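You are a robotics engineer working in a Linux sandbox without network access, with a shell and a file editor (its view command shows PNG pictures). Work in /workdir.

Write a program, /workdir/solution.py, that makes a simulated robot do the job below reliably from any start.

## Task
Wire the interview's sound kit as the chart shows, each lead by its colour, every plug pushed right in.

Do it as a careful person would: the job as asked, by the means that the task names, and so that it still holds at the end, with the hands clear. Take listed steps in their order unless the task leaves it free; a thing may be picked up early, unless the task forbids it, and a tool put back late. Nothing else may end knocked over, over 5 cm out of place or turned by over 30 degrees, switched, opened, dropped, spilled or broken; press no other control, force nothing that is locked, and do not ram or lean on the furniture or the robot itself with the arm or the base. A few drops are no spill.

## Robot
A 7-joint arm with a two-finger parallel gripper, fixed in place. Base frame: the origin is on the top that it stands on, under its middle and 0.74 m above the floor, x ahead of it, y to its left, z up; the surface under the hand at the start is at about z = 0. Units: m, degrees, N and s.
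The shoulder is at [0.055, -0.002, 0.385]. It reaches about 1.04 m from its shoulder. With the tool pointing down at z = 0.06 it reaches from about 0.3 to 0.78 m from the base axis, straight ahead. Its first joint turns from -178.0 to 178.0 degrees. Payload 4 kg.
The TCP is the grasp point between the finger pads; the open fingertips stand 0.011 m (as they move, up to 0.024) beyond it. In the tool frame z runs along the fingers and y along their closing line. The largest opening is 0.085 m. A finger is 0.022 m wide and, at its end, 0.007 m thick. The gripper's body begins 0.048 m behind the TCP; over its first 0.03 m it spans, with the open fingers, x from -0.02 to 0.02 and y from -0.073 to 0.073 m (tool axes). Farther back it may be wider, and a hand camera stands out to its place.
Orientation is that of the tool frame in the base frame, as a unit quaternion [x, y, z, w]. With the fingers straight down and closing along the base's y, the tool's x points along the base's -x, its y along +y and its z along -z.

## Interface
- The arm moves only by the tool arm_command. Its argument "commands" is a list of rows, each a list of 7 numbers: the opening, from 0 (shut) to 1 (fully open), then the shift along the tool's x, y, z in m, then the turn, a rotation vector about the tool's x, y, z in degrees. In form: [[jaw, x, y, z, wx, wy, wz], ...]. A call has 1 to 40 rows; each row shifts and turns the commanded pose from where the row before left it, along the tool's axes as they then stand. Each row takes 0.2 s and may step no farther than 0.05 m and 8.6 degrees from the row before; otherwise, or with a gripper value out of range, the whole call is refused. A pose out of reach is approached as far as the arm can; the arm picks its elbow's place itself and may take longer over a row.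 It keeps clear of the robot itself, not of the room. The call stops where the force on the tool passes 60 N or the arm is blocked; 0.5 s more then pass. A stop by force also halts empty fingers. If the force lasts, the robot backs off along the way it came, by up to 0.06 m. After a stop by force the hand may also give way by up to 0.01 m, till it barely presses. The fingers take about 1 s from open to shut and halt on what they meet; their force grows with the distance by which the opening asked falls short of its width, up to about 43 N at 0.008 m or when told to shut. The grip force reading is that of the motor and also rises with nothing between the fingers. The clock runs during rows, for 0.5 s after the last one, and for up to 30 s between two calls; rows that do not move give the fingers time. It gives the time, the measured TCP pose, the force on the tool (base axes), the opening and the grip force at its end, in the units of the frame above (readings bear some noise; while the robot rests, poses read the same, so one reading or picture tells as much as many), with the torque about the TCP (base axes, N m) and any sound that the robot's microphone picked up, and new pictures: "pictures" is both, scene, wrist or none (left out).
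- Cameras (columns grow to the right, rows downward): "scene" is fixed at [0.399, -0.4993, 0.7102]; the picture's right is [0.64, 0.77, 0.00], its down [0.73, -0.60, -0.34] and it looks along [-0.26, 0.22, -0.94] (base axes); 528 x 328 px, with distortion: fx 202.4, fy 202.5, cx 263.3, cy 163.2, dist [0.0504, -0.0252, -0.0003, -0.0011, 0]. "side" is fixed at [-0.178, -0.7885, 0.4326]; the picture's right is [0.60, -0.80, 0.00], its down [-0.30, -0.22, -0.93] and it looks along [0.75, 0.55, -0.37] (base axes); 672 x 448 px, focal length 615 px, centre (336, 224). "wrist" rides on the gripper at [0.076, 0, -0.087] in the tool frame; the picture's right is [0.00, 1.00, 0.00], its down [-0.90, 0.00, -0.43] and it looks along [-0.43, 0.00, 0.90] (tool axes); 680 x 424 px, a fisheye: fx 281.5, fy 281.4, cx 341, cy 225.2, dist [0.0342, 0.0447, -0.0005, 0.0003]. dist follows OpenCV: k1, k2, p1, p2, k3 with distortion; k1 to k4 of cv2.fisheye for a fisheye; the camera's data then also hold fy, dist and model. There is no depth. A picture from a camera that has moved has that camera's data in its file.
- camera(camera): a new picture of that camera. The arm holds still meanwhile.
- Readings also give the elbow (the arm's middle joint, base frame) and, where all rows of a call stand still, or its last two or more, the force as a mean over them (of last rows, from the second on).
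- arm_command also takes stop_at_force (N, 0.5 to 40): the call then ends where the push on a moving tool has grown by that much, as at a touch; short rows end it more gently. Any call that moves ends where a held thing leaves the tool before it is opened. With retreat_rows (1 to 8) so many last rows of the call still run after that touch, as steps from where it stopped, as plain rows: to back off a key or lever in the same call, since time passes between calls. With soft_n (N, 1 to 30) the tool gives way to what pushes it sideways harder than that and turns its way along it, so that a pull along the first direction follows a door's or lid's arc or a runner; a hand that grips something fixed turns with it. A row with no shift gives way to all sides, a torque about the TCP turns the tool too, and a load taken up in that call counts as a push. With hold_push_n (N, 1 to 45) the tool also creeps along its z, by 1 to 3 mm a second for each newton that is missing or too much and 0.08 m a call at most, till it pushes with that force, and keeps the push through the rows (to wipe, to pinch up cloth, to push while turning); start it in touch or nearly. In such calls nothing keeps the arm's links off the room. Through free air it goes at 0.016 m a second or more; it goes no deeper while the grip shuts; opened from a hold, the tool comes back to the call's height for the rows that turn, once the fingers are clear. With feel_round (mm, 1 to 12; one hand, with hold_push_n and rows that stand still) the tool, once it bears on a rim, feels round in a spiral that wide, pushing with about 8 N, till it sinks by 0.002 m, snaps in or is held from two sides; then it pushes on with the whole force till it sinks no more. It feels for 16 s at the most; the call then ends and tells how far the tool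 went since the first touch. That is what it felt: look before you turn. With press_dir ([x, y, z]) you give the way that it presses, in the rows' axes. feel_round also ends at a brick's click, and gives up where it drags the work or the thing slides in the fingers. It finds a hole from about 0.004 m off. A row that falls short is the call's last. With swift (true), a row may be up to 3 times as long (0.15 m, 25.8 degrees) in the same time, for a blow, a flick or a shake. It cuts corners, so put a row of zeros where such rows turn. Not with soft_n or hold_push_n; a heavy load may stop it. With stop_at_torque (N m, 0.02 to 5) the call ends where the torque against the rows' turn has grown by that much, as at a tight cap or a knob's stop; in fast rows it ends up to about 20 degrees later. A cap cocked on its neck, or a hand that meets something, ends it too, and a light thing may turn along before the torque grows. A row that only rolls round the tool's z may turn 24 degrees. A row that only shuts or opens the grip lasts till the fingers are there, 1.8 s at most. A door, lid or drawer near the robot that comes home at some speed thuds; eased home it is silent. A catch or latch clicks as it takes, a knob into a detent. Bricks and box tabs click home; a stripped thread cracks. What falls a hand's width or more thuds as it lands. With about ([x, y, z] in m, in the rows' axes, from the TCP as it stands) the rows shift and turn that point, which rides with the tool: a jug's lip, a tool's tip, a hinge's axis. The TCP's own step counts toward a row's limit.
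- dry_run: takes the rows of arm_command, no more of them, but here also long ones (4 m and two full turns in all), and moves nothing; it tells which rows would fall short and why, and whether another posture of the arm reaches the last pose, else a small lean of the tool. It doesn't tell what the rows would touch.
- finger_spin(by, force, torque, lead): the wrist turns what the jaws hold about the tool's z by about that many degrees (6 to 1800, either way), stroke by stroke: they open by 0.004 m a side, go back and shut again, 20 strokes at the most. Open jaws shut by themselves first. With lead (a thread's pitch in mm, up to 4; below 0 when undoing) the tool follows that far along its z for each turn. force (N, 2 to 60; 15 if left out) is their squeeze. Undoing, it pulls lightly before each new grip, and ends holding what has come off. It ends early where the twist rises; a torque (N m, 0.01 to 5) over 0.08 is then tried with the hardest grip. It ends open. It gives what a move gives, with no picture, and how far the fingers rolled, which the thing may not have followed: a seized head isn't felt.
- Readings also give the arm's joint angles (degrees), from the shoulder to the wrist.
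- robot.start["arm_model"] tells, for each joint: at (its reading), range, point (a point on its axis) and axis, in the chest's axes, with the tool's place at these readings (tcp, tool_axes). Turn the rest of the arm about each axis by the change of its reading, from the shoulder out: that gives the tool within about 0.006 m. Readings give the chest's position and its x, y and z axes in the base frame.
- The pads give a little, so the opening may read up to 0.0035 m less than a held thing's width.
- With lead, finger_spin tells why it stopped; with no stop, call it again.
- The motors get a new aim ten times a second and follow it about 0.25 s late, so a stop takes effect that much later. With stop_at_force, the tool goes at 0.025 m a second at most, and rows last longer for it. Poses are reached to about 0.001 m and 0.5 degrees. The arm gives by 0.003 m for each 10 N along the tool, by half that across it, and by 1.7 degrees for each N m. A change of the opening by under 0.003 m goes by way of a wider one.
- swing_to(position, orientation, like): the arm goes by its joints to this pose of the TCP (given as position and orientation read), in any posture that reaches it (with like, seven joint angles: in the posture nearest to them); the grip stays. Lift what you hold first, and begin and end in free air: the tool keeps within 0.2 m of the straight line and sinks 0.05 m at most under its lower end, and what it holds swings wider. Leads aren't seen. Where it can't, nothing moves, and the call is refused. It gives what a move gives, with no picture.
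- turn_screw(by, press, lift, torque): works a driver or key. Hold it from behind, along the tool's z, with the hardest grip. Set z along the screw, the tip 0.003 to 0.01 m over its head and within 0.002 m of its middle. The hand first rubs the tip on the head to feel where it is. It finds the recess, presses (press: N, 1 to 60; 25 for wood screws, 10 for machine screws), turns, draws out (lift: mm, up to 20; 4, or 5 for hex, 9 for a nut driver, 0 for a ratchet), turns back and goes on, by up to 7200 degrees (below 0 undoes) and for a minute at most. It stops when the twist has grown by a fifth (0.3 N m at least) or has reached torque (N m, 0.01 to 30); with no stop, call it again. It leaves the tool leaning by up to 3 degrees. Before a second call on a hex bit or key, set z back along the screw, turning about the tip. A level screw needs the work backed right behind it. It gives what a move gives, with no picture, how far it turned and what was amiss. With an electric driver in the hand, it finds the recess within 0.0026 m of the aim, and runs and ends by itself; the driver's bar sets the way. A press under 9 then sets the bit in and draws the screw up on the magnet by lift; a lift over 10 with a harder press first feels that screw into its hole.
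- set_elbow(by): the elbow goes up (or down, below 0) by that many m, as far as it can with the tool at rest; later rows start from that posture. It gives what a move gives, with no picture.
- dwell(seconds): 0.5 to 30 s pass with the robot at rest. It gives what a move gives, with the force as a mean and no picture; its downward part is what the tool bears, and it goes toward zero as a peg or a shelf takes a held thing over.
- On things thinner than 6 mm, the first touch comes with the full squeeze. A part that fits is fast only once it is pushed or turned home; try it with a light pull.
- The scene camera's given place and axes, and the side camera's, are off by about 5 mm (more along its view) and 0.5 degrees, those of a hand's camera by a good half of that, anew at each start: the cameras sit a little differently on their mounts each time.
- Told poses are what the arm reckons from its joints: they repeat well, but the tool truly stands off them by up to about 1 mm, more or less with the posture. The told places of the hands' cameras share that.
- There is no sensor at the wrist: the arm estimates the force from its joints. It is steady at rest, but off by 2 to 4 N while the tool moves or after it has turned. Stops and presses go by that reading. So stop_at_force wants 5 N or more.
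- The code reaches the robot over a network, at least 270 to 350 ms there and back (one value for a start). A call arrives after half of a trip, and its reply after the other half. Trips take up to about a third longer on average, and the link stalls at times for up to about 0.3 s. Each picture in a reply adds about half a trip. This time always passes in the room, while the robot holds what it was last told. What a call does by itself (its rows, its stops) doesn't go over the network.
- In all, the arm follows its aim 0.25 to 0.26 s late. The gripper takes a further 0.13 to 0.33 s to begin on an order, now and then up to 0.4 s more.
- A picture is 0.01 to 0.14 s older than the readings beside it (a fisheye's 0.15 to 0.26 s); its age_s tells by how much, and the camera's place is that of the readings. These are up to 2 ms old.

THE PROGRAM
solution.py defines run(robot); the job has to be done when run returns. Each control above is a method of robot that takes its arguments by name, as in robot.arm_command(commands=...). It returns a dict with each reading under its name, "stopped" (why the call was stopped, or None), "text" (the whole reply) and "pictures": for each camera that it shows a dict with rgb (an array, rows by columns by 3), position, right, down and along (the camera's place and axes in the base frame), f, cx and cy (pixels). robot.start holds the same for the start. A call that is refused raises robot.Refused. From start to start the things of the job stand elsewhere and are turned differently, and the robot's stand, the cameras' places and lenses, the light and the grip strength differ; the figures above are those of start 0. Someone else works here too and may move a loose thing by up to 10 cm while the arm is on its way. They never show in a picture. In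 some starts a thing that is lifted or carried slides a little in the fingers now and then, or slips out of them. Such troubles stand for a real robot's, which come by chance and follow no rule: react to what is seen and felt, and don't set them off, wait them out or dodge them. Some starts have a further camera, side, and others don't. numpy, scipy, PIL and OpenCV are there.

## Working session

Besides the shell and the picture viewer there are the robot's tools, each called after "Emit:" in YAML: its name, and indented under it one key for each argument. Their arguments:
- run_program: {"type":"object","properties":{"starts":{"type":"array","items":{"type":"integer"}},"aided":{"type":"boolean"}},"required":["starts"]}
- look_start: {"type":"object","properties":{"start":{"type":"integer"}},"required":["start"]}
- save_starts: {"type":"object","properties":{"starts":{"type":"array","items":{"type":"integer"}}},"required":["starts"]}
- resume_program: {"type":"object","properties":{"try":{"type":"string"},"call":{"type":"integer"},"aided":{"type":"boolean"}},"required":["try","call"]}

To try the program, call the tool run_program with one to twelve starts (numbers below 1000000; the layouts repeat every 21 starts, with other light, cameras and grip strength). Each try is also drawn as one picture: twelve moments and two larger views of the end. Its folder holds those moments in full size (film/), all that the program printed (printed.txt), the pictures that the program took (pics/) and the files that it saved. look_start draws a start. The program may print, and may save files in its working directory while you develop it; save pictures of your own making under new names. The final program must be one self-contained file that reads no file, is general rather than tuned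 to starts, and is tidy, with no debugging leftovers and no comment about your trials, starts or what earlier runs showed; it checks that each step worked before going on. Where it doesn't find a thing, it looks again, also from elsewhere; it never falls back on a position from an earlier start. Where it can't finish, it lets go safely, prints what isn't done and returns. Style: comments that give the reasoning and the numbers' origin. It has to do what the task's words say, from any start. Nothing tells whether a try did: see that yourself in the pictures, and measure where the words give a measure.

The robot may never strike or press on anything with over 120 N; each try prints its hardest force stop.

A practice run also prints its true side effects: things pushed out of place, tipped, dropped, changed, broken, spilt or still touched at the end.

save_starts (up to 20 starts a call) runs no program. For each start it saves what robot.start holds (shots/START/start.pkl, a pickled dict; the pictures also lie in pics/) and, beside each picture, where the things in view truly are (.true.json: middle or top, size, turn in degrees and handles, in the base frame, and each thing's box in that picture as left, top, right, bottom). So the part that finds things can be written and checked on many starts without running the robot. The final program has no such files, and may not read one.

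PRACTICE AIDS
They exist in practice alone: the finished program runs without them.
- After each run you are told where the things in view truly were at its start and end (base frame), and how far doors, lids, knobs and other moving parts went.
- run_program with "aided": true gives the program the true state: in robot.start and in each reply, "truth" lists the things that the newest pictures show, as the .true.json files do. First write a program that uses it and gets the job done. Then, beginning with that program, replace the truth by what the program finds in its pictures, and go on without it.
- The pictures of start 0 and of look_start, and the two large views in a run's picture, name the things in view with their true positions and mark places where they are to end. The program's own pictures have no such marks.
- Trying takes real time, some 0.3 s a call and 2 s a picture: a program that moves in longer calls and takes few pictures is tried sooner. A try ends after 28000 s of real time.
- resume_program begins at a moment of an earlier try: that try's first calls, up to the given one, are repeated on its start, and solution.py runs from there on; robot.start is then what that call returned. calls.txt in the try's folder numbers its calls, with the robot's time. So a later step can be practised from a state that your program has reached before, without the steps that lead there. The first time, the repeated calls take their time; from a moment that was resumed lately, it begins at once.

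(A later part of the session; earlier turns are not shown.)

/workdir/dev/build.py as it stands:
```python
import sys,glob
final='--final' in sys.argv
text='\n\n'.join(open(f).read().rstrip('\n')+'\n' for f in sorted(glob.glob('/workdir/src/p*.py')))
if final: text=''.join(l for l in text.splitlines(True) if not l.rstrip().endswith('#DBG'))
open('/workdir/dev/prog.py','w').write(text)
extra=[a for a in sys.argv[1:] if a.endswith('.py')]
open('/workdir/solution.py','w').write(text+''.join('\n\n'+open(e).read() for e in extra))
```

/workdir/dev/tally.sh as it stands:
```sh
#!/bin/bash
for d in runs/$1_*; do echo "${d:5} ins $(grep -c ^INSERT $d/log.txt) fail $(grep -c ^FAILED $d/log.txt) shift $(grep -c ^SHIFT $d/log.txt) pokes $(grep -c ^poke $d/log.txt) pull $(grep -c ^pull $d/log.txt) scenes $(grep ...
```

Emit:
run_program:
  starts: [1020,1021,1022,1023,1024,1025,1026,1027,1028,2107,2109,2110]

```text
start 1020: the program ran to its end; ended at 665 s after 312 calls; force stops 0; side effects: none; picture: runs/019_start1020/film.png
truly, at the start (base frame, m): red lead middle [0.364, -0.097, 0.003]; red plug middle [0.274, -0.017, 0.007], turned 34.0 degrees; red plug middle [0.323, 0.016, 0.007], turned 34.0 degrees; yellow lead middle [0.46, 0.006, 0.003]; yellow plug middle [0.377, 0.092, 0.007], turned 29.0 degrees; yellow plug middle [0.43, 0.122, 0.007], turned 29.0 degrees; black lead middle [0.592, 0.063, 0.002]; black plug middle [0.526, 0.151, 0.006], turned 21.0 degrees; black plug middle [0.582, 0.172, 0.006], turned 21.0 degrees; blue lead middle [0.684, 0.252, 0.003]; blue plug middle [0.576, 0.282, 0.006], turned 57.0 degrees; blue plug middle [0.607, 0.333, 0.006], turned 60.0 degrees; green lead middle [0.739, 0.24, 0.003]; green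 plug middle [0.687, 0.339, 0.007], turned 12.0 degrees; green plug middle [0.745, 0.353, 0.006], turned 13.0 degrees
truly, at the end (base frame, m): red lead middle [0.37, 0.008, 0.022]; red plug middle [0.23, 0.018, 0.038], turned 45.0 degrees; red plug middle [0.363, 0.151, 0.038], turned 45.0 degrees; yellow lead middle [0.428, 0.059, 0.019]; yellow plug middle [0.301, 0.088, 0.038], turned 45.0 degrees; yellow plug middle [0.397, 0.185, 0.038], turned 45.0 degrees; black lead middle [0.556, 0.186, 0.021]; black plug middle [0.438, 0.211, 0.038], turned 45.0 degrees; black plug middle [0.534, 0.307, 0.039], turned 44.0 degrees; blue lead middle [0.614, 0.261, 0.023]; blue plug middle [0.471, 0.247, 0.038], turned 46.0 degrees; blue plug middle [0.595, 0.372, 0.038], turned 45.0 degrees; green lead middle [0.715, 0.355, 0.021]; green plug middle [0.632, 0.409, 0.038], turned 45.0 degrees; green plug middle [0.702, 0.479, 0.038], turned 45.0 degrees; wiring chart middle [0.257, 0.411, 0.133], turned 45.0 degrees
All ten plugs are home.

start 1021: the program ran to its end; ended at 589 s after 276 calls; force stops 0; side effects: none; picture: runs/019_start1021/film.png
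truly, at the start (base frame, m): red lead middle [0.361, -0.09, 0.003]; red plug middle [0.253, -0.037, 0.007], turned 49.0 degrees; red plug middle [0.292, 0.008, 0.007], turned 49.0 degrees; yellow lead middle [0.454, -0.066, 0.003]; yellow plug middle [0.39, 0.035, 0.007], turned 18.0 degrees; yellow plug middle [0.447, 0.054, 0.007], turned 18.0 degrees; black lead middle [0.565, 0.048, 0.002]; black plug middle [0.467, 0.098, 0.006], turned 47.0 degrees; black plug middle [0.508, 0.142, 0.006], turned 47.0 degrees; blue lead middle [0.614, 0.161, 0.002]; blue plug middle [0.529, 0.234, 0.006], turned 33.0 degrees; blue plug middle [0.579, 0.267, 0.006], turned 33.0 degrees; green lead middle [0.762, 0.244, 0.002]; green plug middle [0.681, 0.322, 0.006], turned 31.0 degrees; green plug middle [0.733, 0.352, 0.006], turned 31.0 degrees; wiring chart middle [0.285, 0.433, 0.133], turned 43.0 degrees
truly, at the end (base frame, m): red lead middle [0.371, 0.009, 0.022]; red plug middle [0.23, 0.018, 0.038], turned 45.0 degrees; red plug middle [0.363, 0.151, 0.038], turned 45.0 degrees; yellow lead middle [0.427, 0.058, 0.018]; yellow plug middle [0.301, 0.088, 0.038], turned 45.0 degrees; yellow plug middle [0.397, 0.185, 0.038], turned 45.0 degrees; black lead middle [0.558, 0.188, 0.02]; black plug middle [0.438, 0.211, 0.038], turned 45.0 degrees; black plug middle [0.534, 0.307, 0.038], turned 45.0 degrees; blue lead middle [0.602, 0.239, 0.019]; blue plug middle [0.47, 0.247, 0.038], turned 45.0 degrees; blue plug middle [0.595, 0.372, 0.038], turned 45.0 degrees; green lead middle [0.742, 0.369, 0.02]; green plug middle [0.632, 0.409, 0.038], turned 45.0 degrees; green plug middle [0.702, 0.479, 0.038], turned 45.0 degrees; wiring chart middle [0.285, 0.433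, 0.133], turned 43.0 degrees
All ten plugs are home.

start 1022: the program ran to its end; ended at 605 s after 277 calls; force stops 0; side effects: none; picture: runs/019_start1022/film.png
truly, at the start (base frame, m): red lead middle [0.347, -0.131, 0.003]; red plug middle [0.254, -0.056, 0.007], turned 37.0 degrees; red plug middle [0.302, -0.02, 0.007], turned 37.0 degrees; yellow lead middle [0.508, 0.057, 0.003]; yellow plug middle [0.403, 0.113, 0.007], turned 49.0 degrees; yellow plug middle [0.442, 0.159, 0.007], turned 46.0 degrees; black lead middle [0.564, 0.118, 0.002]; black plug middle [0.484, 0.195, 0.006], turned 29.0 degrees; black plug middle [0.536, 0.224, 0.006], turned 30.0 degrees; blue lead middle [0.685, 0.084, 0.002]; blue plug middle [0.612, 0.169, 0.006], turned 24.0 degrees; blue plug middle [0.667, 0.194, 0.006], turned 24.0 degrees; green lead middle [0.839, 0.167, -0.001]; green plug middle [0.75, 0.235, 0.006], turned 38.0 degrees; green plug middle [0.798, 0.271, 0.006], turned 38.0 degrees
truly, at the end (base frame, m): red lead middle [0.371, 0.01, 0.021]; red plug middle [0.23, 0.018, 0.038], turned 45.0 degrees; red plug middle [0.363, 0.151, 0.038], turned 45.0 degrees; yellow lead middle [0.428, 0.058, 0.019]; yellow plug middle [0.301, 0.088, 0.038], turned 45.0 degrees; yellow plug middle [0.397, 0.184, 0.038], turned 45.0 degrees; black lead middle [0.556, 0.186, 0.02]; black plug middle [0.438, 0.211, 0.038], turned 45.0 degrees; black plug middle [0.534, 0.307, 0.038], turned 44.0 degrees; blue lead middle [0.603, 0.239, 0.021]; blue plug middle [0.47, 0.247, 0.038], turned 45.0 degrees; blue plug middle [0.595, 0.372, 0.038], turned 45.0 degrees; green lead middle [0.741, 0.369, 0.02]; green plug middle [0.632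, 0.409, 0.038], turned 45.0 degrees; green plug middle [0.702, 0.479, 0.038], turned 45.0 degrees; wiring chart middle [0.278, 0.436, 0.133], turned 48.0 degrees
All ten plugs are home.

start 1023: the program ran to its end; ended at 561 s after 257 calls; force stops 0; side effects: none; picture: runs/019_start1023/film.png
truly, at the start (base frame, m): red lead middle [0.485, -0.048, 0.006]; red plug middle [0.364, -0.061, 0.007], turned 84.0 degrees; red plug middle [0.376, -0.004, 0.007], turned 81.0 degrees; yellow lead middle [0.535, 0.017, 0.004]; yellow plug middle [0.43, 0.068, 0.007], turned 51.0 degrees; yellow plug middle [0.461, 0.114, 0.007], turned 51.0 degrees; black lead middle [0.543, 0.119, 0.002]; black plug middle [0.465, 0.197, 0.006], turned 29.0 degrees; black plug middle [0.517, 0.226, 0.006], turned 29.0 degrees; blue lead middle [0.701, 0.267, 0.002]; blue plug middle [0.589, 0.267, 0.006], turned 74.0 degrees; blue plug middle [0.605, 0.324, 0.006], turned 74.0 degrees; green lead middle [0.82, 0.355, 0.002]; green plug middle [0.708, 0.35, 0.006], turned 77.0 degrees; green plug middle [0.721, 0.409, 0.006], turned 77.0 degrees
truly, at the end (base frame, m): red lead middle [0.37, 0.008, 0.022]; red plug middle [0.23, 0.018, 0.038], turned 45.0 degrees; red plug middle [0.363, 0.151, 0.038], turned 45.0 degrees; yellow lead middle [0.427, 0.058, 0.019]; yellow plug middle [0.301, 0.088, 0.038], turned 45.0 degrees; yellow plug middle [0.397, 0.184, 0.038], turned 45.0 degrees; black lead middle [0.556, 0.186, 0.02]; black plug middle [0.438, 0.211, 0.038], turned 45.0 degrees; black plug middle [0.534, 0.307, 0.038], turned 45.0 degrees; blue lead middle [0.604, 0.24, 0.022]; blue plug middle [0.47, 0.247, 0.038], turned 45.0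 degrees; blue plug middle [0.595, 0.372, 0.038], turned 45.0 degrees; green lead middle [0.742, 0.369, 0.02]; green plug middle [0.632, 0.409, 0.038], turned 45.0 degrees; green plug middle [0.702, 0.479, 0.038], turned 45.0 degrees; wiring chart middle [0.251, 0.404, 0.133], turned 49.0 degrees
All ten plugs are home.

start 1024: the program ran to its end; ended at 673 s after 311 calls; force stops 0; side effects: none; picture: runs/019_start1024/film.png
truly, at the start (base frame, m): red lead middle [0.412, -0.063, 0.003]; red plug middle [0.314, 0.006, 0.007], turned 40.0 degrees; red plug middle [0.359, 0.045, 0.007], turned 40.0 degrees; yellow lead middle [0.548, 0.05, 0.003]; yellow plug middle [0.43, 0.074, 0.007], turned 65.0 degrees; yellow plug middle [0.456, 0.127, 0.007], turned 60.0 degrees; black lead middle [0.629, 0.084, 0.004]; black plug middle [0.542, 0.149, 0.006], turned 40.0 degrees; black plug middle [0.589, 0.189, 0.006], turned 31.0 degrees; blue lead middle [0.601, 0.174, 0.002]; blue plug middle [0.502, 0.222, 0.006], turned 42.0 degrees; blue plug middle [0.539, 0.27, 0.006], turned 49.0 degrees; green lead middle [0.758, 0.251, 0.002]; green plug middle [0.666, 0.314, 0.006], turned 40.0 degrees; green plug middle [0.712, 0.353, 0.006], turned 40.0 degrees; wiring chart middle [0.258, 0.419, 0.133], turned 47.0 degrees
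truly, at the end (base frame, m): red lead middle [0.364, 0.005, 0.021]; red plug middle [0.23, 0.018, 0.038], turned 45.0 degrees; red plug middle [0.363, 0.15, 0.038], turned 45.0 degrees; yellow lead middle [0.428, 0.059, 0.019]; yellow plug middle [0.301, 0.088, 0.038], turned 45.0 degrees; yellow plug middle [0.397, 0.185, 0.038], turned 45.0 degrees; black lead middle [0.556, 0.187, 0.021]; black plug middle [0.438, 0.211, 0.038], turned 45.0 degrees; black plug middle [0.534, 0.307, 0.039], turned 44.0 degrees; blue lead middle [0.6, 0.238, 0.018]; blue plug middle [0.47, 0.247, 0.038], turned 45.0 degrees; blue plug middle [0.595, 0.371, 0.038], turned 44.0 degrees; green lead middle [0.743, 0.37, 0.021]; green plug middle [0.632, 0.409, 0.038], turned 45.0 degrees; green plug middle [0.702, 0.479, 0.038], turned 45.0 degrees; wiring chart middle [0.258, 0.419, 0.133], turned 47.0 degrees
All ten plugs are home.

start 1025: the program ran to its end; ended at 834 s after 366 calls; force stops 0; side effects: none; picture: runs/019_start1025/film.png
truly, at the start (base frame, m): red lead middle [0.42, -0.122, 0.003]; red plug middle [0.338, -0.034, 0.007], turned 29.0 degrees; red plug middle [0.39, -0.005, 0.007], turned 29.0 degrees; yellow lead middle [0.537, -0.07, 0.003]; yellow plug middle [0.445, 0.008, 0.007], turned 35.0 degrees; yellow plug middle [0.494, 0.043, 0.007], turned 35.0 degrees; black lead middle [0.644, 0.06, 0.002]; black plug middle [0.542, 0.101, 0.006], turned 52.0 degrees; black plug middle [0.579, 0.148, 0.006], turned 52.0 degrees; blue lead middle [0.792, 0.148, 0.002]; blue plug middle [0.68, 0.164, 0.006], turned 66.0 degrees; blue plug middle [0.704, 0.219, 0.006], turned 66.0 degrees; green lead middle [0.895, 0.338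, 0.002]; green plug middle [0.783, 0.335, 0.006], turned 76.0 degrees; green plug middle [0.797, 0.393, 0.006], turned 76.0 degrees
truly, at the end (base frame, m): red lead middle [0.406, -0.026, 0.021]; red plug middle [0.265, -0.018, 0.038], turned 45.0 degrees; red plug middle [0.398, 0.115, 0.038], turned 45.0 degrees; yellow lead middle [0.463, 0.023, 0.019]; yellow plug middle [0.336, 0.053, 0.038], turned 45.0 degrees; yellow plug middle [0.432, 0.149, 0.038], turned 45.0 degrees; black lead middle [0.591, 0.151, 0.019]; black plug middle [0.473, 0.176, 0.038], turned 45.0 degrees; black plug middle [0.569, 0.272, 0.038], turned 45.0 degrees; blue lead middle [0.639, 0.204, 0.022]; blue plug middle [0.506, 0.211, 0.038], turned 45.0 degrees; blue plug middle [0.631, 0.337, 0.038], turned 45.0 degrees; green lead middle [0.776, 0.333, 0.02]; green plug middle [0.667, 0.373, 0.038], turned 45.0 degrees; green plug middle [0.737, 0.443, 0.038], turned 44.0 degrees; wiring chart middle [0.291, 0.379, 0.133], turned 46.0 degrees
All ten plugs are home.

start 1026: the program ran to its end; ended at 705 s after 325 calls; force stops 0; side effects: none; picture: runs/019_start1026/film.png
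truly, at the start (base frame, m): red lead middle [0.448, -0.166, 0.003]; red plug middle [0.339, -0.116, 0.007], turned 51.0 degrees; red plug middle [0.377, -0.07, 0.007], turned 51.0 degrees; yellow lead middle [0.563, 0.011, 0.004]; yellow plug middle [0.438, 0.017, 0.007], turned 77.0 degrees; yellow plug middle [0.463, 0.067, 0.007], turned 77.0 degrees; black lead middle [0.618, 0.052, 0.004]; black plug middle [0.533, 0.119, 0.006], turned 35.0 degrees; black plug middle [0.576, 0.155, 0.006], turned 36.0 degrees; blue lead middle [0.722, 0.179, 0.002]; blue plug middle [0.623, 0.232, 0.006], turned 46.0 degrees; blue plug middle [0.664, 0.275, 0.006], turned 46.0 degrees; green lead middle [0.848, 0.268, 0.002]; green plug middle [0.771, 0.35, 0.006], turned 27.0 degrees; green plug middle [0.824, 0.378, 0.006], turned 27.0 degrees
truly, at the end (base frame, m): red lead middle [0.398, -0.031, 0.02]; red plug middle [0.265, -0.018, 0.038], turned 45.0 degrees; red plug middle [0.398, 0.115, 0.038], turned 44.0 degrees; yellow lead middle [0.477, 0.054, 0.021]; yellow plug middle [0.336, 0.053, 0.038], turned 45.0 degrees; yellow plug middle [0.432, 0.149, 0.038], turned 45.0 degrees; black lead middle [0.577, 0.142, 0.02]; black plug middle [0.473, 0.176, 0.038], turned 44.0 degrees; black plug middle [0.569, 0.272, 0.038], turned 45.0 degrees; blue lead middle [0.638, 0.204, 0.02]; blue plug middle [0.506, 0.211, 0.038], turned 45.0 degrees; blue plug middle [0.631, 0.336, 0.038], turned 45.0 degrees; green lead middle [0.776, 0.333, 0.02]; green plug middle [0.667, 0.373, 0.038], turned 45.0 degrees; green plug middle [0.737, 0.443, 0.038], turned 44.0 degrees
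All ten plugs are home.

start 1027: the program ran to its end; ended at 718 s after 330 calls; force stops 0; side effects: none; picture: runs/019_start1027/film.png
truly, at the start (base frame, m): red lead middle [0.198, -0.391, 0.003]; red plug middle [0.17, -0.274, 0.007], turned -1.0 degrees; red plug middle [0.229, -0.275, 0.007], turned -1.0 degrees; yellow lead middle [0.322, -0.34, 0.003]; yellow plug middle [0.276, -0.229, 0.007], turned 8.0 degrees; yellow plug middle [0.335, -0.221, 0.007], turned 8.0 degrees; black lead middle [0.446, -0.387, 0.002]; black plug middle [0.454, -0.277, 0.006], turned -20.0 degrees; black plug middle [0.51, -0.298, 0.006], turned -20.0 degrees; blue lead middle [0.551, -0.408, 0.002]; blue plug middle [0.556, -0.296, 0.006], turned -18.0 degrees; blue plug middle [0.613, -0.315, 0.006], turned -18.0 degrees; green lead middle [0.796, -0.315, 0.002]; green plug middle [0.799, -0.202, 0.006], turned -17.0 degrees; green plug middle [0.856, -0.22, 0.006], turned -17.0 degrees
truly, at the end (base frame, m): red lead middle [0.268, -0.255, 0.019]; red plug middle [0.175, -0.15, 0.038], turned 0.0 degrees; red plug middle [0.363, -0.15, 0.038], turned 0.0 degrees; yellow lead middle [0.352, -0.26, 0.02]; yellow plug middle [0.275, -0.15, 0.038], turned 1.0 degrees; yellow plug middle [0.411, -0.15, 0.038], turned 0.0 degrees; black lead middle [0.525, -0.261, 0.02]; black plug middle [0.459, -0.16, 0.038], turned 0.0 degrees; black plug middle [0.595, -0.16, 0.038], turned -1.0 degrees; blue lead middle [0.596, -0.257, 0.023]; blue plug middle [0.507, -0.158, 0.038], turned 0.0 degrees; blue plug middle [0.684, -0.158, 0.038], turned 0.0 degrees; green lead middle [0.784, -0.263, 0.021]; green plug middle [0.736, -0.158, 0.038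], turned 0.0 degrees; green plug middle [0.835, -0.158, 0.038], turned -1.0 degrees; wiring chart middle [0.463, 0.105, 0.133], turned -3.0 degrees
All ten plugs are home.

start 1028: the program ran to its end; ended at 776 s after 346 calls; force stops 0; side effects: none; picture: runs/019_start1028/film.png
truly, at the start (base frame, m): red lead middle [0.197, -0.366, 0.003]; red plug middle [0.173, -0.249, 0.007], turned -3.0 degrees; red plug middle [0.233, -0.252, 0.007], turned -3.0 degrees; yellow lead middle [0.339, -0.366, 0.003]; yellow plug middle [0.289, -0.257, 0.007], turned 10.0 degrees; yellow plug middle [0.348, -0.246, 0.007], turned 10.0 degrees; black lead middle [0.505, -0.392, 0.002]; black plug middle [0.448, -0.297, 0.006], turned 15.0 degrees; black plug middle [0.506, -0.282, 0.006], turned 15.0 degrees; blue lead middle [0.643, -0.333, 0.002]; blue plug middle [0.611, -0.225, 0.006], turned 1.0 degrees; blue plug middle [0.671, -0.224, 0.006], turned 1.0 degrees; green lead middle [0.867, -0.353, 0.002]; green plug middle [0.798, -0.264, 0.006], turned 22.0 degrees; green plug middle [0.853, -0.241, 0.006], turned 22.0 degrees
truly, at the end (base frame, m): red lead middle [0.268, -0.256, 0.022]; red plug middle [0.175, -0.15, 0.038], turned 0.0 degrees; red plug middle [0.363, -0.15, 0.038], turned 0.0 degrees; yellow lead middle [0.346, -0.261, 0.019]; yellow plug middle [0.275, -0.15, 0.038], turned 0.0 degrees; yellow plug middle [0.411, -0.15, 0.038], turned 0.0 degrees; black lead middle [0.525, -0.261, 0.019]; black plug middle [0.459, -0.16, 0.038], turned 0.0 degrees; black plug middle [0.595, -0.16, 0.038], turned 0.0 degrees; blue lead middle [0.596, -0.257, 0.022]; blue plug middle [0.507, -0.158, 0.038], turned 0.0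 degrees; blue plug middle [0.684, -0.158, 0.038], turned 0.0 degrees; green lead middle [0.785, -0.263, 0.021]; green plug middle [0.736, -0.158, 0.038], turned 0.0 degrees; green plug middle [0.835, -0.158, 0.038], turned -1.0 degrees; wiring chart middle [0.453, 0.106, 0.133], turned 1.0 degrees
All ten plugs are home.

start 2107: the program ran to its end; ended at 779 s after 363 calls; force stops 0; side effects: none; picture: runs/019_start2107/film.png
truly, at the start (base frame, m): red lead middle [0.479, -0.19, 0.002]; red plug middle [0.404, -0.096, 0.007], turned 24.0 degrees; red plug middle [0.458, -0.072, 0.007], turned 24.0 degrees; yellow lead middle [0.507, -0.063, 0.003]; yellow plug middle [0.4, -0.004, 0.007], turned 43.0 degrees; yellow plug middle [0.444, 0.037, 0.007], turned 43.0 degrees; black lead middle [0.638, 0.105, 0.002]; black plug middle [0.529, 0.118, 0.006], turned 68.0 degrees; black plug middle [0.551, 0.173, 0.006], turned 68.0 degrees; blue lead middle [0.732, 0.2, 0.002]; blue plug middle [0.622, 0.223, 0.006], turned 63.0 degrees; blue plug middle [0.649, 0.276, 0.006], turned 63.0 degrees; green lead middle [0.793, 0.298, 0.002]; green plug middle [0.686, 0.33, 0.006], turned 58.0 degrees; green plug middle [0.718, 0.381, 0.006], turned 58.0 degrees; wiring chart middle [0.258, 0.351, 0.133], turned 45.0 degrees
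truly, at the end (base frame, m): red lead middle [0.406, -0.027, 0.022]; red plug middle [0.265, -0.018, 0.038], turned 45.0 degrees; red plug middle [0.398, 0.115, 0.038], turned 45.0 degrees; yellow lead middle [0.466, 0.026, 0.019]; yellow plug middle [0.336, 0.053, 0.038], turned 45.0 degrees; yellow plug middle [0.432, 0.149, 0.038], turned 45.0 degrees; black lead middle [0.592, 0.152, 0.02]; black plug middle [0.473, 0.176, 0.038], turned 45.0 degrees; black plug middle [0.569, 0.272, 0.038], turned 45.0 degrees; blue lead middle [0.638, 0.204, 0.02]; blue plug middle [0.506, 0.211, 0.038], turned 45.0 degrees; blue plug middle [0.631, 0.336, 0.038], turned 45.0 degrees; green lead middle [0.777, 0.334, 0.02]; green plug middle [0.668, 0.373, 0.038], turned 45.0 degrees; green plug middle [0.738, 0.443, 0.038], turned 45.0 degrees; wiring chart middle [0.258, 0.351, 0.133], turned 45.0 degrees
All ten plugs are home.

start 2109: the program ran to its end; ended at 544 s after 257 calls; force stops 0; side effects: none; picture: runs/019_start2109/film.png
truly, at the start (base frame, m): red lead middle [0.504, -0.158, 0.004]; red plug middle [0.383, -0.153, 0.007], turned 75.0 degrees; red plug middle [0.4, -0.102, 0.007], turned 73.0 degrees; yellow lead middle [0.544, -0.113, 0.003]; yellow plug middle [0.441, -0.056, 0.007], turned 46.0 degrees; yellow plug middle [0.476, -0.014, 0.007], turned 48.0 degrees; black lead middle [0.651, 0.057, 0.004]; black plug middle [0.536, 0.06, 0.006], turned 74.0 degrees; black plug middle [0.566, 0.128, 0.007], turned 68.0 degrees; blue lead middle [0.655, 0.073, 0.005]; blue plug middle [0.602, 0.176, 0.006], turned 13.0 degrees; blue plug middle [0.669, 0.182, 0.006], turned 6.0 degrees; green lead middle [0.82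, 0.231, 0.002]; green plug middle [0.711, 0.258, 0.006], turned 61.0 degrees; green plug middle [0.741, 0.311, 0.006], turned 61.0 degrees
truly, at the end (base frame, m): red lead middle [0.441, -0.061, 0.019]; red plug middle [0.3, -0.053, 0.038], turned 45.0 degrees; red plug middle [0.433, 0.08, 0.038], turned 45.0 degrees; yellow lead middle [0.497, -0.014, 0.019]; yellow plug middle [0.371, 0.018, 0.038], turned 45.0 degrees; yellow plug middle [0.467, 0.114, 0.038], turned 45.0 degrees; black lead middle [0.627, 0.116, 0.021]; black plug middle [0.508, 0.14, 0.038], turned 44.0 degrees; black plug middle [0.605, 0.236, 0.038], turned 44.0 degrees; blue lead middle [0.673, 0.169, 0.02]; blue plug middle [0.541, 0.176, 0.038], turned 45.0 degrees; blue plug middle [0.666, 0.301, 0.038], turned 45.0 degrees; green lead middle [0.813, 0.299, 0.022]; green plug middle [0.703, 0.338, 0.038], turned 45.0 degrees; green plug middle [0.773, 0.408, 0.038], turned 44.0 degrees; wiring chart middle [0.349, 0.367, 0.133], turned 47.0 degrees
All ten plugs are home.

start 2110: the program ran to its end; ended at 690 s after 311 calls; force stops 0; side effects: none; picture: runs/019_start2110/film.png
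truly, at the start (base frame, m): red lead middle [0.444, -0.071, 0.003]; red plug middle [0.321, -0.071, 0.007], turned 77.0 degrees; red plug middle [0.343, -0.014, 0.007], turned 76.0 degrees; yellow lead middle [0.549, -0.08, 0.004]; yellow plug middle [0.492, 0.026, 0.007], turned 18.0 degrees; yellow plug middle [0.55, 0.04, 0.007], turned 11.0 degrees; black lead middle [0.629, 0.118, 0.002]; black plug middle [0.541, 0.185, 0.006], turned 37.0 degrees; black plug middle [0.589, 0.221, 0.006], turned 37.0 degrees; blue lead middle [0.732, 0.1, 0.002]; blue plug middle [0.657, 0.184, 0.006], turned 26.0 degrees; blue plug middle [0.711, 0.21, 0.006], turned 26.0 degrees; green lead middle [0.908, 0.257, 0.002]; green plug middle [0.796, 0.269, 0.006], turned 68.0 degrees; green plug middle [0.819, 0.325, 0.006], turned 68.0 degrees; wiring chart middle [0.285, 0.372, 0.133], turned 46.0 degrees
truly, at the end (base frame, m): red lead middle [0.406, -0.027, 0.022]; red plug middle [0.265, -0.018, 0.038], turned 45.0 degrees; red plug middle [0.398, 0.115, 0.038], turned 45.0 degrees; yellow lead middle [0.463, 0.023, 0.019]; yellow plug middle [0.336, 0.053, 0.038], turned 45.0 degrees; yellow plug middle [0.432, 0.149, 0.038], turned 45.0 degrees; black lead middle [0.556, 0.164, 0.08]; black plug middle [0.474, 0.176, 0.038], turned 46.0 degrees; black plug middle [0.569, 0.272, 0.038], turned 44.0 degrees; blue lead middle [0.638, 0.204, 0.02]; blue plug middle [0.506, 0.211, 0.038], turned 45.0 degrees; blue plug middle [0.631, 0.337, 0.038], turned 45.0 degrees; green lead middle [0.776, 0.333, 0.02]; green plug middle [0.667, 0.373, 0.038], turned 45.0 degrees; green plug middle [0.737, 0.443, 0.038], turned 44.0 degrees; wiring chart middle [0.285, 0.372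, 0.133], turned 46.0 degrees
All ten plugs are home.
```

```bash
cd /workdir; dev/tally.sh 019 | cut -d' ' -f1-9,12-; grep -c "left the tool" runs/019_*/log.txt runs/015_*/log.txt | sed 's/.*start//; s/.log.txt//' | tr '\n' ' '; python3 dev/build.py --final; echo; grep -nE "note\(|dump|DBG|pickle|open\(" solution.py; awk 'length>112{print FNR": "length}' solution.py; sed -n '/^# -* acting/,$p' solution.py | sed -n '1,25p;128,300p'
```

```text
019_start1020 ins 10 fail 0 shift 3 pokes 10 scenes 13 stops 8 short: 0.5 (10)
019_start1021 ins 10 fail 0 shift 1 pokes 10 scenes 11 stops 5 short: 0.9 (10)
019_start1022 ins 10 fail 0 shift 1 pokes 10 scenes 11 stops 7 short: 0.7 (10)
019_start1023 ins 10 fail 0 shift 0 pokes 10 scenes 10 stops 7 short: 1.5 (10)
019_start1024 ins 10 fail 0 shift 3 pokes 10 scenes 13 stops 6 short: 0.9 (10)
019_start1025 ins 10 fail 0 shift 6 pokes 10 scenes 16 stops 8 short: 1.1 (10)
019_start1026 ins 10 fail 0 shift 4 pokes 10 scenes 14 stops 6 short: 1.1 (10)
019_start1027 ins 10 fail 0 shift 4 pokes 10 scenes 14 stops 8 short: 1.1 (10)
019_start1028 ins 10 fail 0 shift 5 pokes 10 scenes 15 stops 6 short: 0.5 (10)
019_start2107 ins 10 fail 0 shift 6 pokes 10 scenes 16 stops 9 short: 0.3 (10)
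019_start2109 ins 10 fail 0 shift 0 pokes 10 scenes 10 stops 9 short: 0.7 (10)
019_start2110 ins 10 fail 0 shift 3 pokes 10 scenes 13 stops 6 short: 0.9 (10)
1020:0 1021:0 1022:0 1023:0 1024:0 1025:0 1026:0 1027:0 1028:0 2107:2 2109:0 2110:0 1008:0 1009:0 1010:0 1011:0 1012:0 1013:0 1014:0 1015:1 1016:0 1017:0 1018:0 1019:1 
# ----------------------------------------------------------------------------- acting

# The arm's force reading wanders by up to 4 N on the move; a push of 12 N is a real one,
# and still short of the 15 to 20 N that pull a plug out of its socket.
GUARD = 12
# A plug goes over its socket's catch at 11 to 15 N.
SEATING_FORCE = 24
# The pushes on one plug, as (how far its nose is raised, force).
PUSHES = ((0, SEATING_FORCE), (3, SEATING_FORCE), (6, SEATING_FORCE), (4, SEATING_FORCE + 10))
# Arm and pads together give about this much for each newton on a plug.
ARM_GIVE = 0.001
# A carried plug passes over those that are home, and with the grip this far in front of
# the row the hand clears the devices whichever way it is turned.
CARRY_HEIGHT, CARRY_LINE = 0.065, -0.085
# The smallest pin finds its hole from 0.0013 off: rings of aims 0.0018 apart leave no gaps.
# Between the pads a plug can tilt but not swerve, so aims above and below come first.
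POKES = [np.zeros(3)] + [aim for radius, step in ((0.0018, 60), (0.0035, 30)) for aim in sorted(
    (radius * turn(Y, angle) @ UP for angle in steps(0, 360 - step, step)), key=lambda one: abs(one[0]))]
# A picture tells how far a plug stands out to about 0.001, and to 0.0025 at worst.  A doubtful
# plug gets one more push, and one that is surely out as many as it takes.
PERHAPS_OUT, SURELY_OUT = 0.002, 0.003
# Ten insertions, and five retries or moves to spare for each.
STEP_LIMIT = 60



        A plug whose cable lies over another lead is gripped a few degrees nose down, and a
        push bends the hand the same way.  The pin then jams, so a push that stalls is
        followed by one with the nose raised.
        """
        level, line = self.attitude, self.tip * [1, 0, 1]
        for rise, force in PUSHES:
            self.attitude = level._replace(pitch=level.pitch + rise)
            self.push(line + self.tip[1] * Y, line + (self.home + ARM_GIVE * force) * Y, force)
            if self.snapped or self.tip[1] > self.home - 0.0015:
                return True
        return False

    def withdraw(self):
        """Draw the pin straight back, clear of the socket."""
        self.arm.travel(self.station(self.tip * [1, 0, 1] - 0.03 * Y), step=0.005)


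class Job:
    """Takes the steps one by one, each from a fresh look at the table."""

    def __init__(self, arm):
        self.arm = arm
        self.seated = set()
        self.pushed_again = set()
        # Where the holes turned out to be: the next pin is aimed at their median.
        self.hole_offsets = [np.zeros(3)]
        # For each colour since its last success: failed tries, and the grasps by which it was moved.
        self.failures = Counter()
        self.shifted = {colour: [] for colour in COLOURS}

    def insert(self, grasp, name):
        """Put the plug into that socket; True if it is home."""
        arm = self.arm
        grasp = take(arm, grasp)
        if not grasp:
            return False
        if not holds(arm, grasp):
            let_go(arm, grasp.opening)
            return False
        held = HeldPlug(arm, grasp.plug, name, insertion_attitude(arm, grasp.pitch, name))
        if held.carry() and holds(arm, grasp):
            if held.find_hole(np.median(self.hole_offsets, 0)):
                offset = held.tip * [1, 0, 1]
                if held.push_home():
                    self.hole_offsets.append(offset)
                    let_go(arm, grasp.opening)
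                    self.seated.add(name)
                    if not held.snapped:
                        # The plug may only have slid in the fingers.
                        self.inspect()
                    return name in self.seated
            held.withdraw()
        # The plug has shifted in the fingers or something is in its way: lay it back, to be
        # gripped afresh.
        if arm.gap > 0.002:
            put_down(arm, grasp, CARRY_HEIGHT)
        else:
            let_go(arm, grasp.opening)
        return False

    def shift(self, scene, plugs, keep_off=None):
        """Move one of these plugs to a better place; False if none can be gripped."""
        options = [option for plug in plugs
                   for option in shifts(self.arm, scene, plug, self.shifted[plug.lead.colour], keep_off)]
        if not options:
            return False
        _, grasp, placed = min(options, key=cost_of)
        self.shifted[grasp.plug.lead.colour].append(grasp)
        self.failures[grasp.plug.lead.colour] = 0
        if take(self.arm, grasp):
            put_down(self.arm, placed, 0.016)
        return True

    def step(self, scene):
        """Do the most promising thing; False if there is nothing to be done."""
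        # After two failures at one place, a plug is tried at another.
        options = [option for option in insertions(self.arm, scene)
                   if self.failures[option.grasp.plug.lead.colour] < 2]
        if not options:
            return self.shift(scene, scene.plugs)
        best = min(options, key=cost_of)
        in_the_way = [plug for plug in best.hindered if len(self.shifted[plug.lead.colour]) < 2]
        if self.shift(scene, in_the_way, best.course):
            return True
        colour = best.grasp.plug.lead.colour
        if self.insert(best.grasp, best.name):
            self.failures[colour], self.shifted[colour] = 0, []
        else:
            self.failures[colour] += 1
        return True

    def inspect(self):
        """Look at the row from straight above, push home what stands out and forget what
        has come out; True if no plug that was put in needed either."""
        views = look_along(self.arm, SURVEY_STATIONS * [1, 0, 1])
        all_home = True
        for name in sorted(self.seated, key=SOCKET_X.get):
            plug, misfit = fit_plug(views, plug_in(name))
            short = standing_out(views, name)
            if misfit == HIDDEN:
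                continue
            if misfit > 0.5 or abs(plug.shoulder[0] - SOCKET_X[name]) > 0.005:
                self.seated.remove(name)
                all_home = False
            elif short > (SURELY_OUT if name in self.pushed_again else PERHAPS_OUT):
                self.push_again(name, short)
                all_home = False
        return all_home

    def push_again(self, name, short):
        """Push home the plug that stands out of this socket by that much.

        The fingers shut on its boot, just behind the body, and then bear on the body's
        back, so that the push does not depend on their friction.
        """
        self.pushed_again.add(name)
        arm, home = self.arm, plug_in(name)
        plug = home._replace(shoulder=home.at(-short - 0.001))
        attitude = next(filter(None, (insertion_attitude(arm, pitch, name) for pitch in HOLDS)))
        along = attitude.axes()[:, 2]
        position = plug.at(-BODY_END - PAD_HALF_WIDTH - 0.002) - (fingertip(0.008) - 0.005) * along
        arm.opening = opening = 2 * plug.lead.radius + 0.006
        arm.travel((position - 0.14 * along, attitude), (position - 0.03 * along, None))
        if arm.move(position, step=0.005, stop_at_force=GUARD):
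            arm.set_opening(0)
            HeldPlug(arm, plug, name, attitude).push_home()
        let_go(arm, opening)

    def work(self):
        """True once all plugs have been seen to be home."""
        idle = 0
        for _ in range(STEP_LIMIT):
            if len(self.seated) == len(SOCKET_X):
                if self.inspect():
                    return True
                continue
            # When a survey has led nowhere, the next is made from other places.
            stations = SURVEY_STATIONS + [(0, 0, 0), (0.06, 0.04, -0.03), (-0.06, -0.06, 0.03)][idle % 3]
            idle = 0 if self.step(Scene(look_along(self.arm, stations), self.seated)) else idle + 1
            if idle == 6:
                break
        return False


def run(robot):
    arm = Arm(robot)
    job = Job(arm)
    try:
        if not find_kit(arm):
            print('Not done: the sound kit was not found.')
            return
        done = job.work()
    except robot.Refused as refusal:
        print('The robot refused a move:', refusal)
        let_go(arm, max(arm.opening, 0.03))
        done = False
    missing = [f'{LEAD_OF[name].colour} into {name}' for name in SOCKET_X if name not in job.seated]
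    if done:
        print('All ten plugs are home.')
    else:
        print('Not done:', ', '.join(missing) or 'a plug may not be fully home')
```

```bash
cd /workdir && python3 - <<'E'
import re,ast
s=open('solution.py').read(); L=s.splitlines()
print('3+ blanks:',[i for i in range(2,len(L)) if not(L[i] or L[i-1] or L[i-2])])
for i,l in enumerate(L):
    if re.match(r'(def|class) ',l) and (L[i-1] or L[i-2]): print('spacing',i+1,l)
for i,l in enumerate(L):
    if re.search(r'(#|""").*\b(trial|starts|earlier run|runs? show|debug|TODO|practice)\b',l,re.I): print('comment',i+1,l)
t=ast.parse(s)
imported=[a.asname or a.name for n in t.body if isinstance(n,(ast.Import,ast.ImportFrom)) for a in n.names]
print('unused imports',[n for n in imported if len(re.findall(r'\b'+n+r'\b',s))<2])
print(len(L)); print('\n'.join(L[:24]))
E
cp solution.py keep/final_020.py; md5sum solution.py
```

```text
3+ blanks: []
spacing 71 def unit(vector):
spacing 366 class View:
spacing 403 def blue_and_red(rgb):
unused imports []
1327
"""Wire the interview's sound kit as its chart shows.

The six devices stand in one straight row with their sockets to the front.  The program
finds that row and calibrates the hand camera on its sockets.  Then, step by step, it
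surveys the table, grips the plug that is easiest to get and pushes it into its socket
until it snaps.  Plugs that lie awkwardly are first moved to a better place.  At the end
it looks at all ten, and mends what has come loose.

Lengths are in m, angles in degrees, forces in N.  Once the row is found, everything is
reckoned in the kit's frame: the origin is on the table under the middle of the mixer's
sockets, x runs along the row from host to speaker, y points into the sockets, z up.
"""
import itertools
from collections import Counter, namedtuple

import cv2
import numpy as np
from scipy.ndimage import maximum_filter
from scipy.optimize import least_squares
from scipy.spatial import KDTree
from scipy.spatial.transform import Rotation

# ---------------------------------------------------------------------------- the kit

1c1f24e367951b910c22611bba19c3af  solution.py
```

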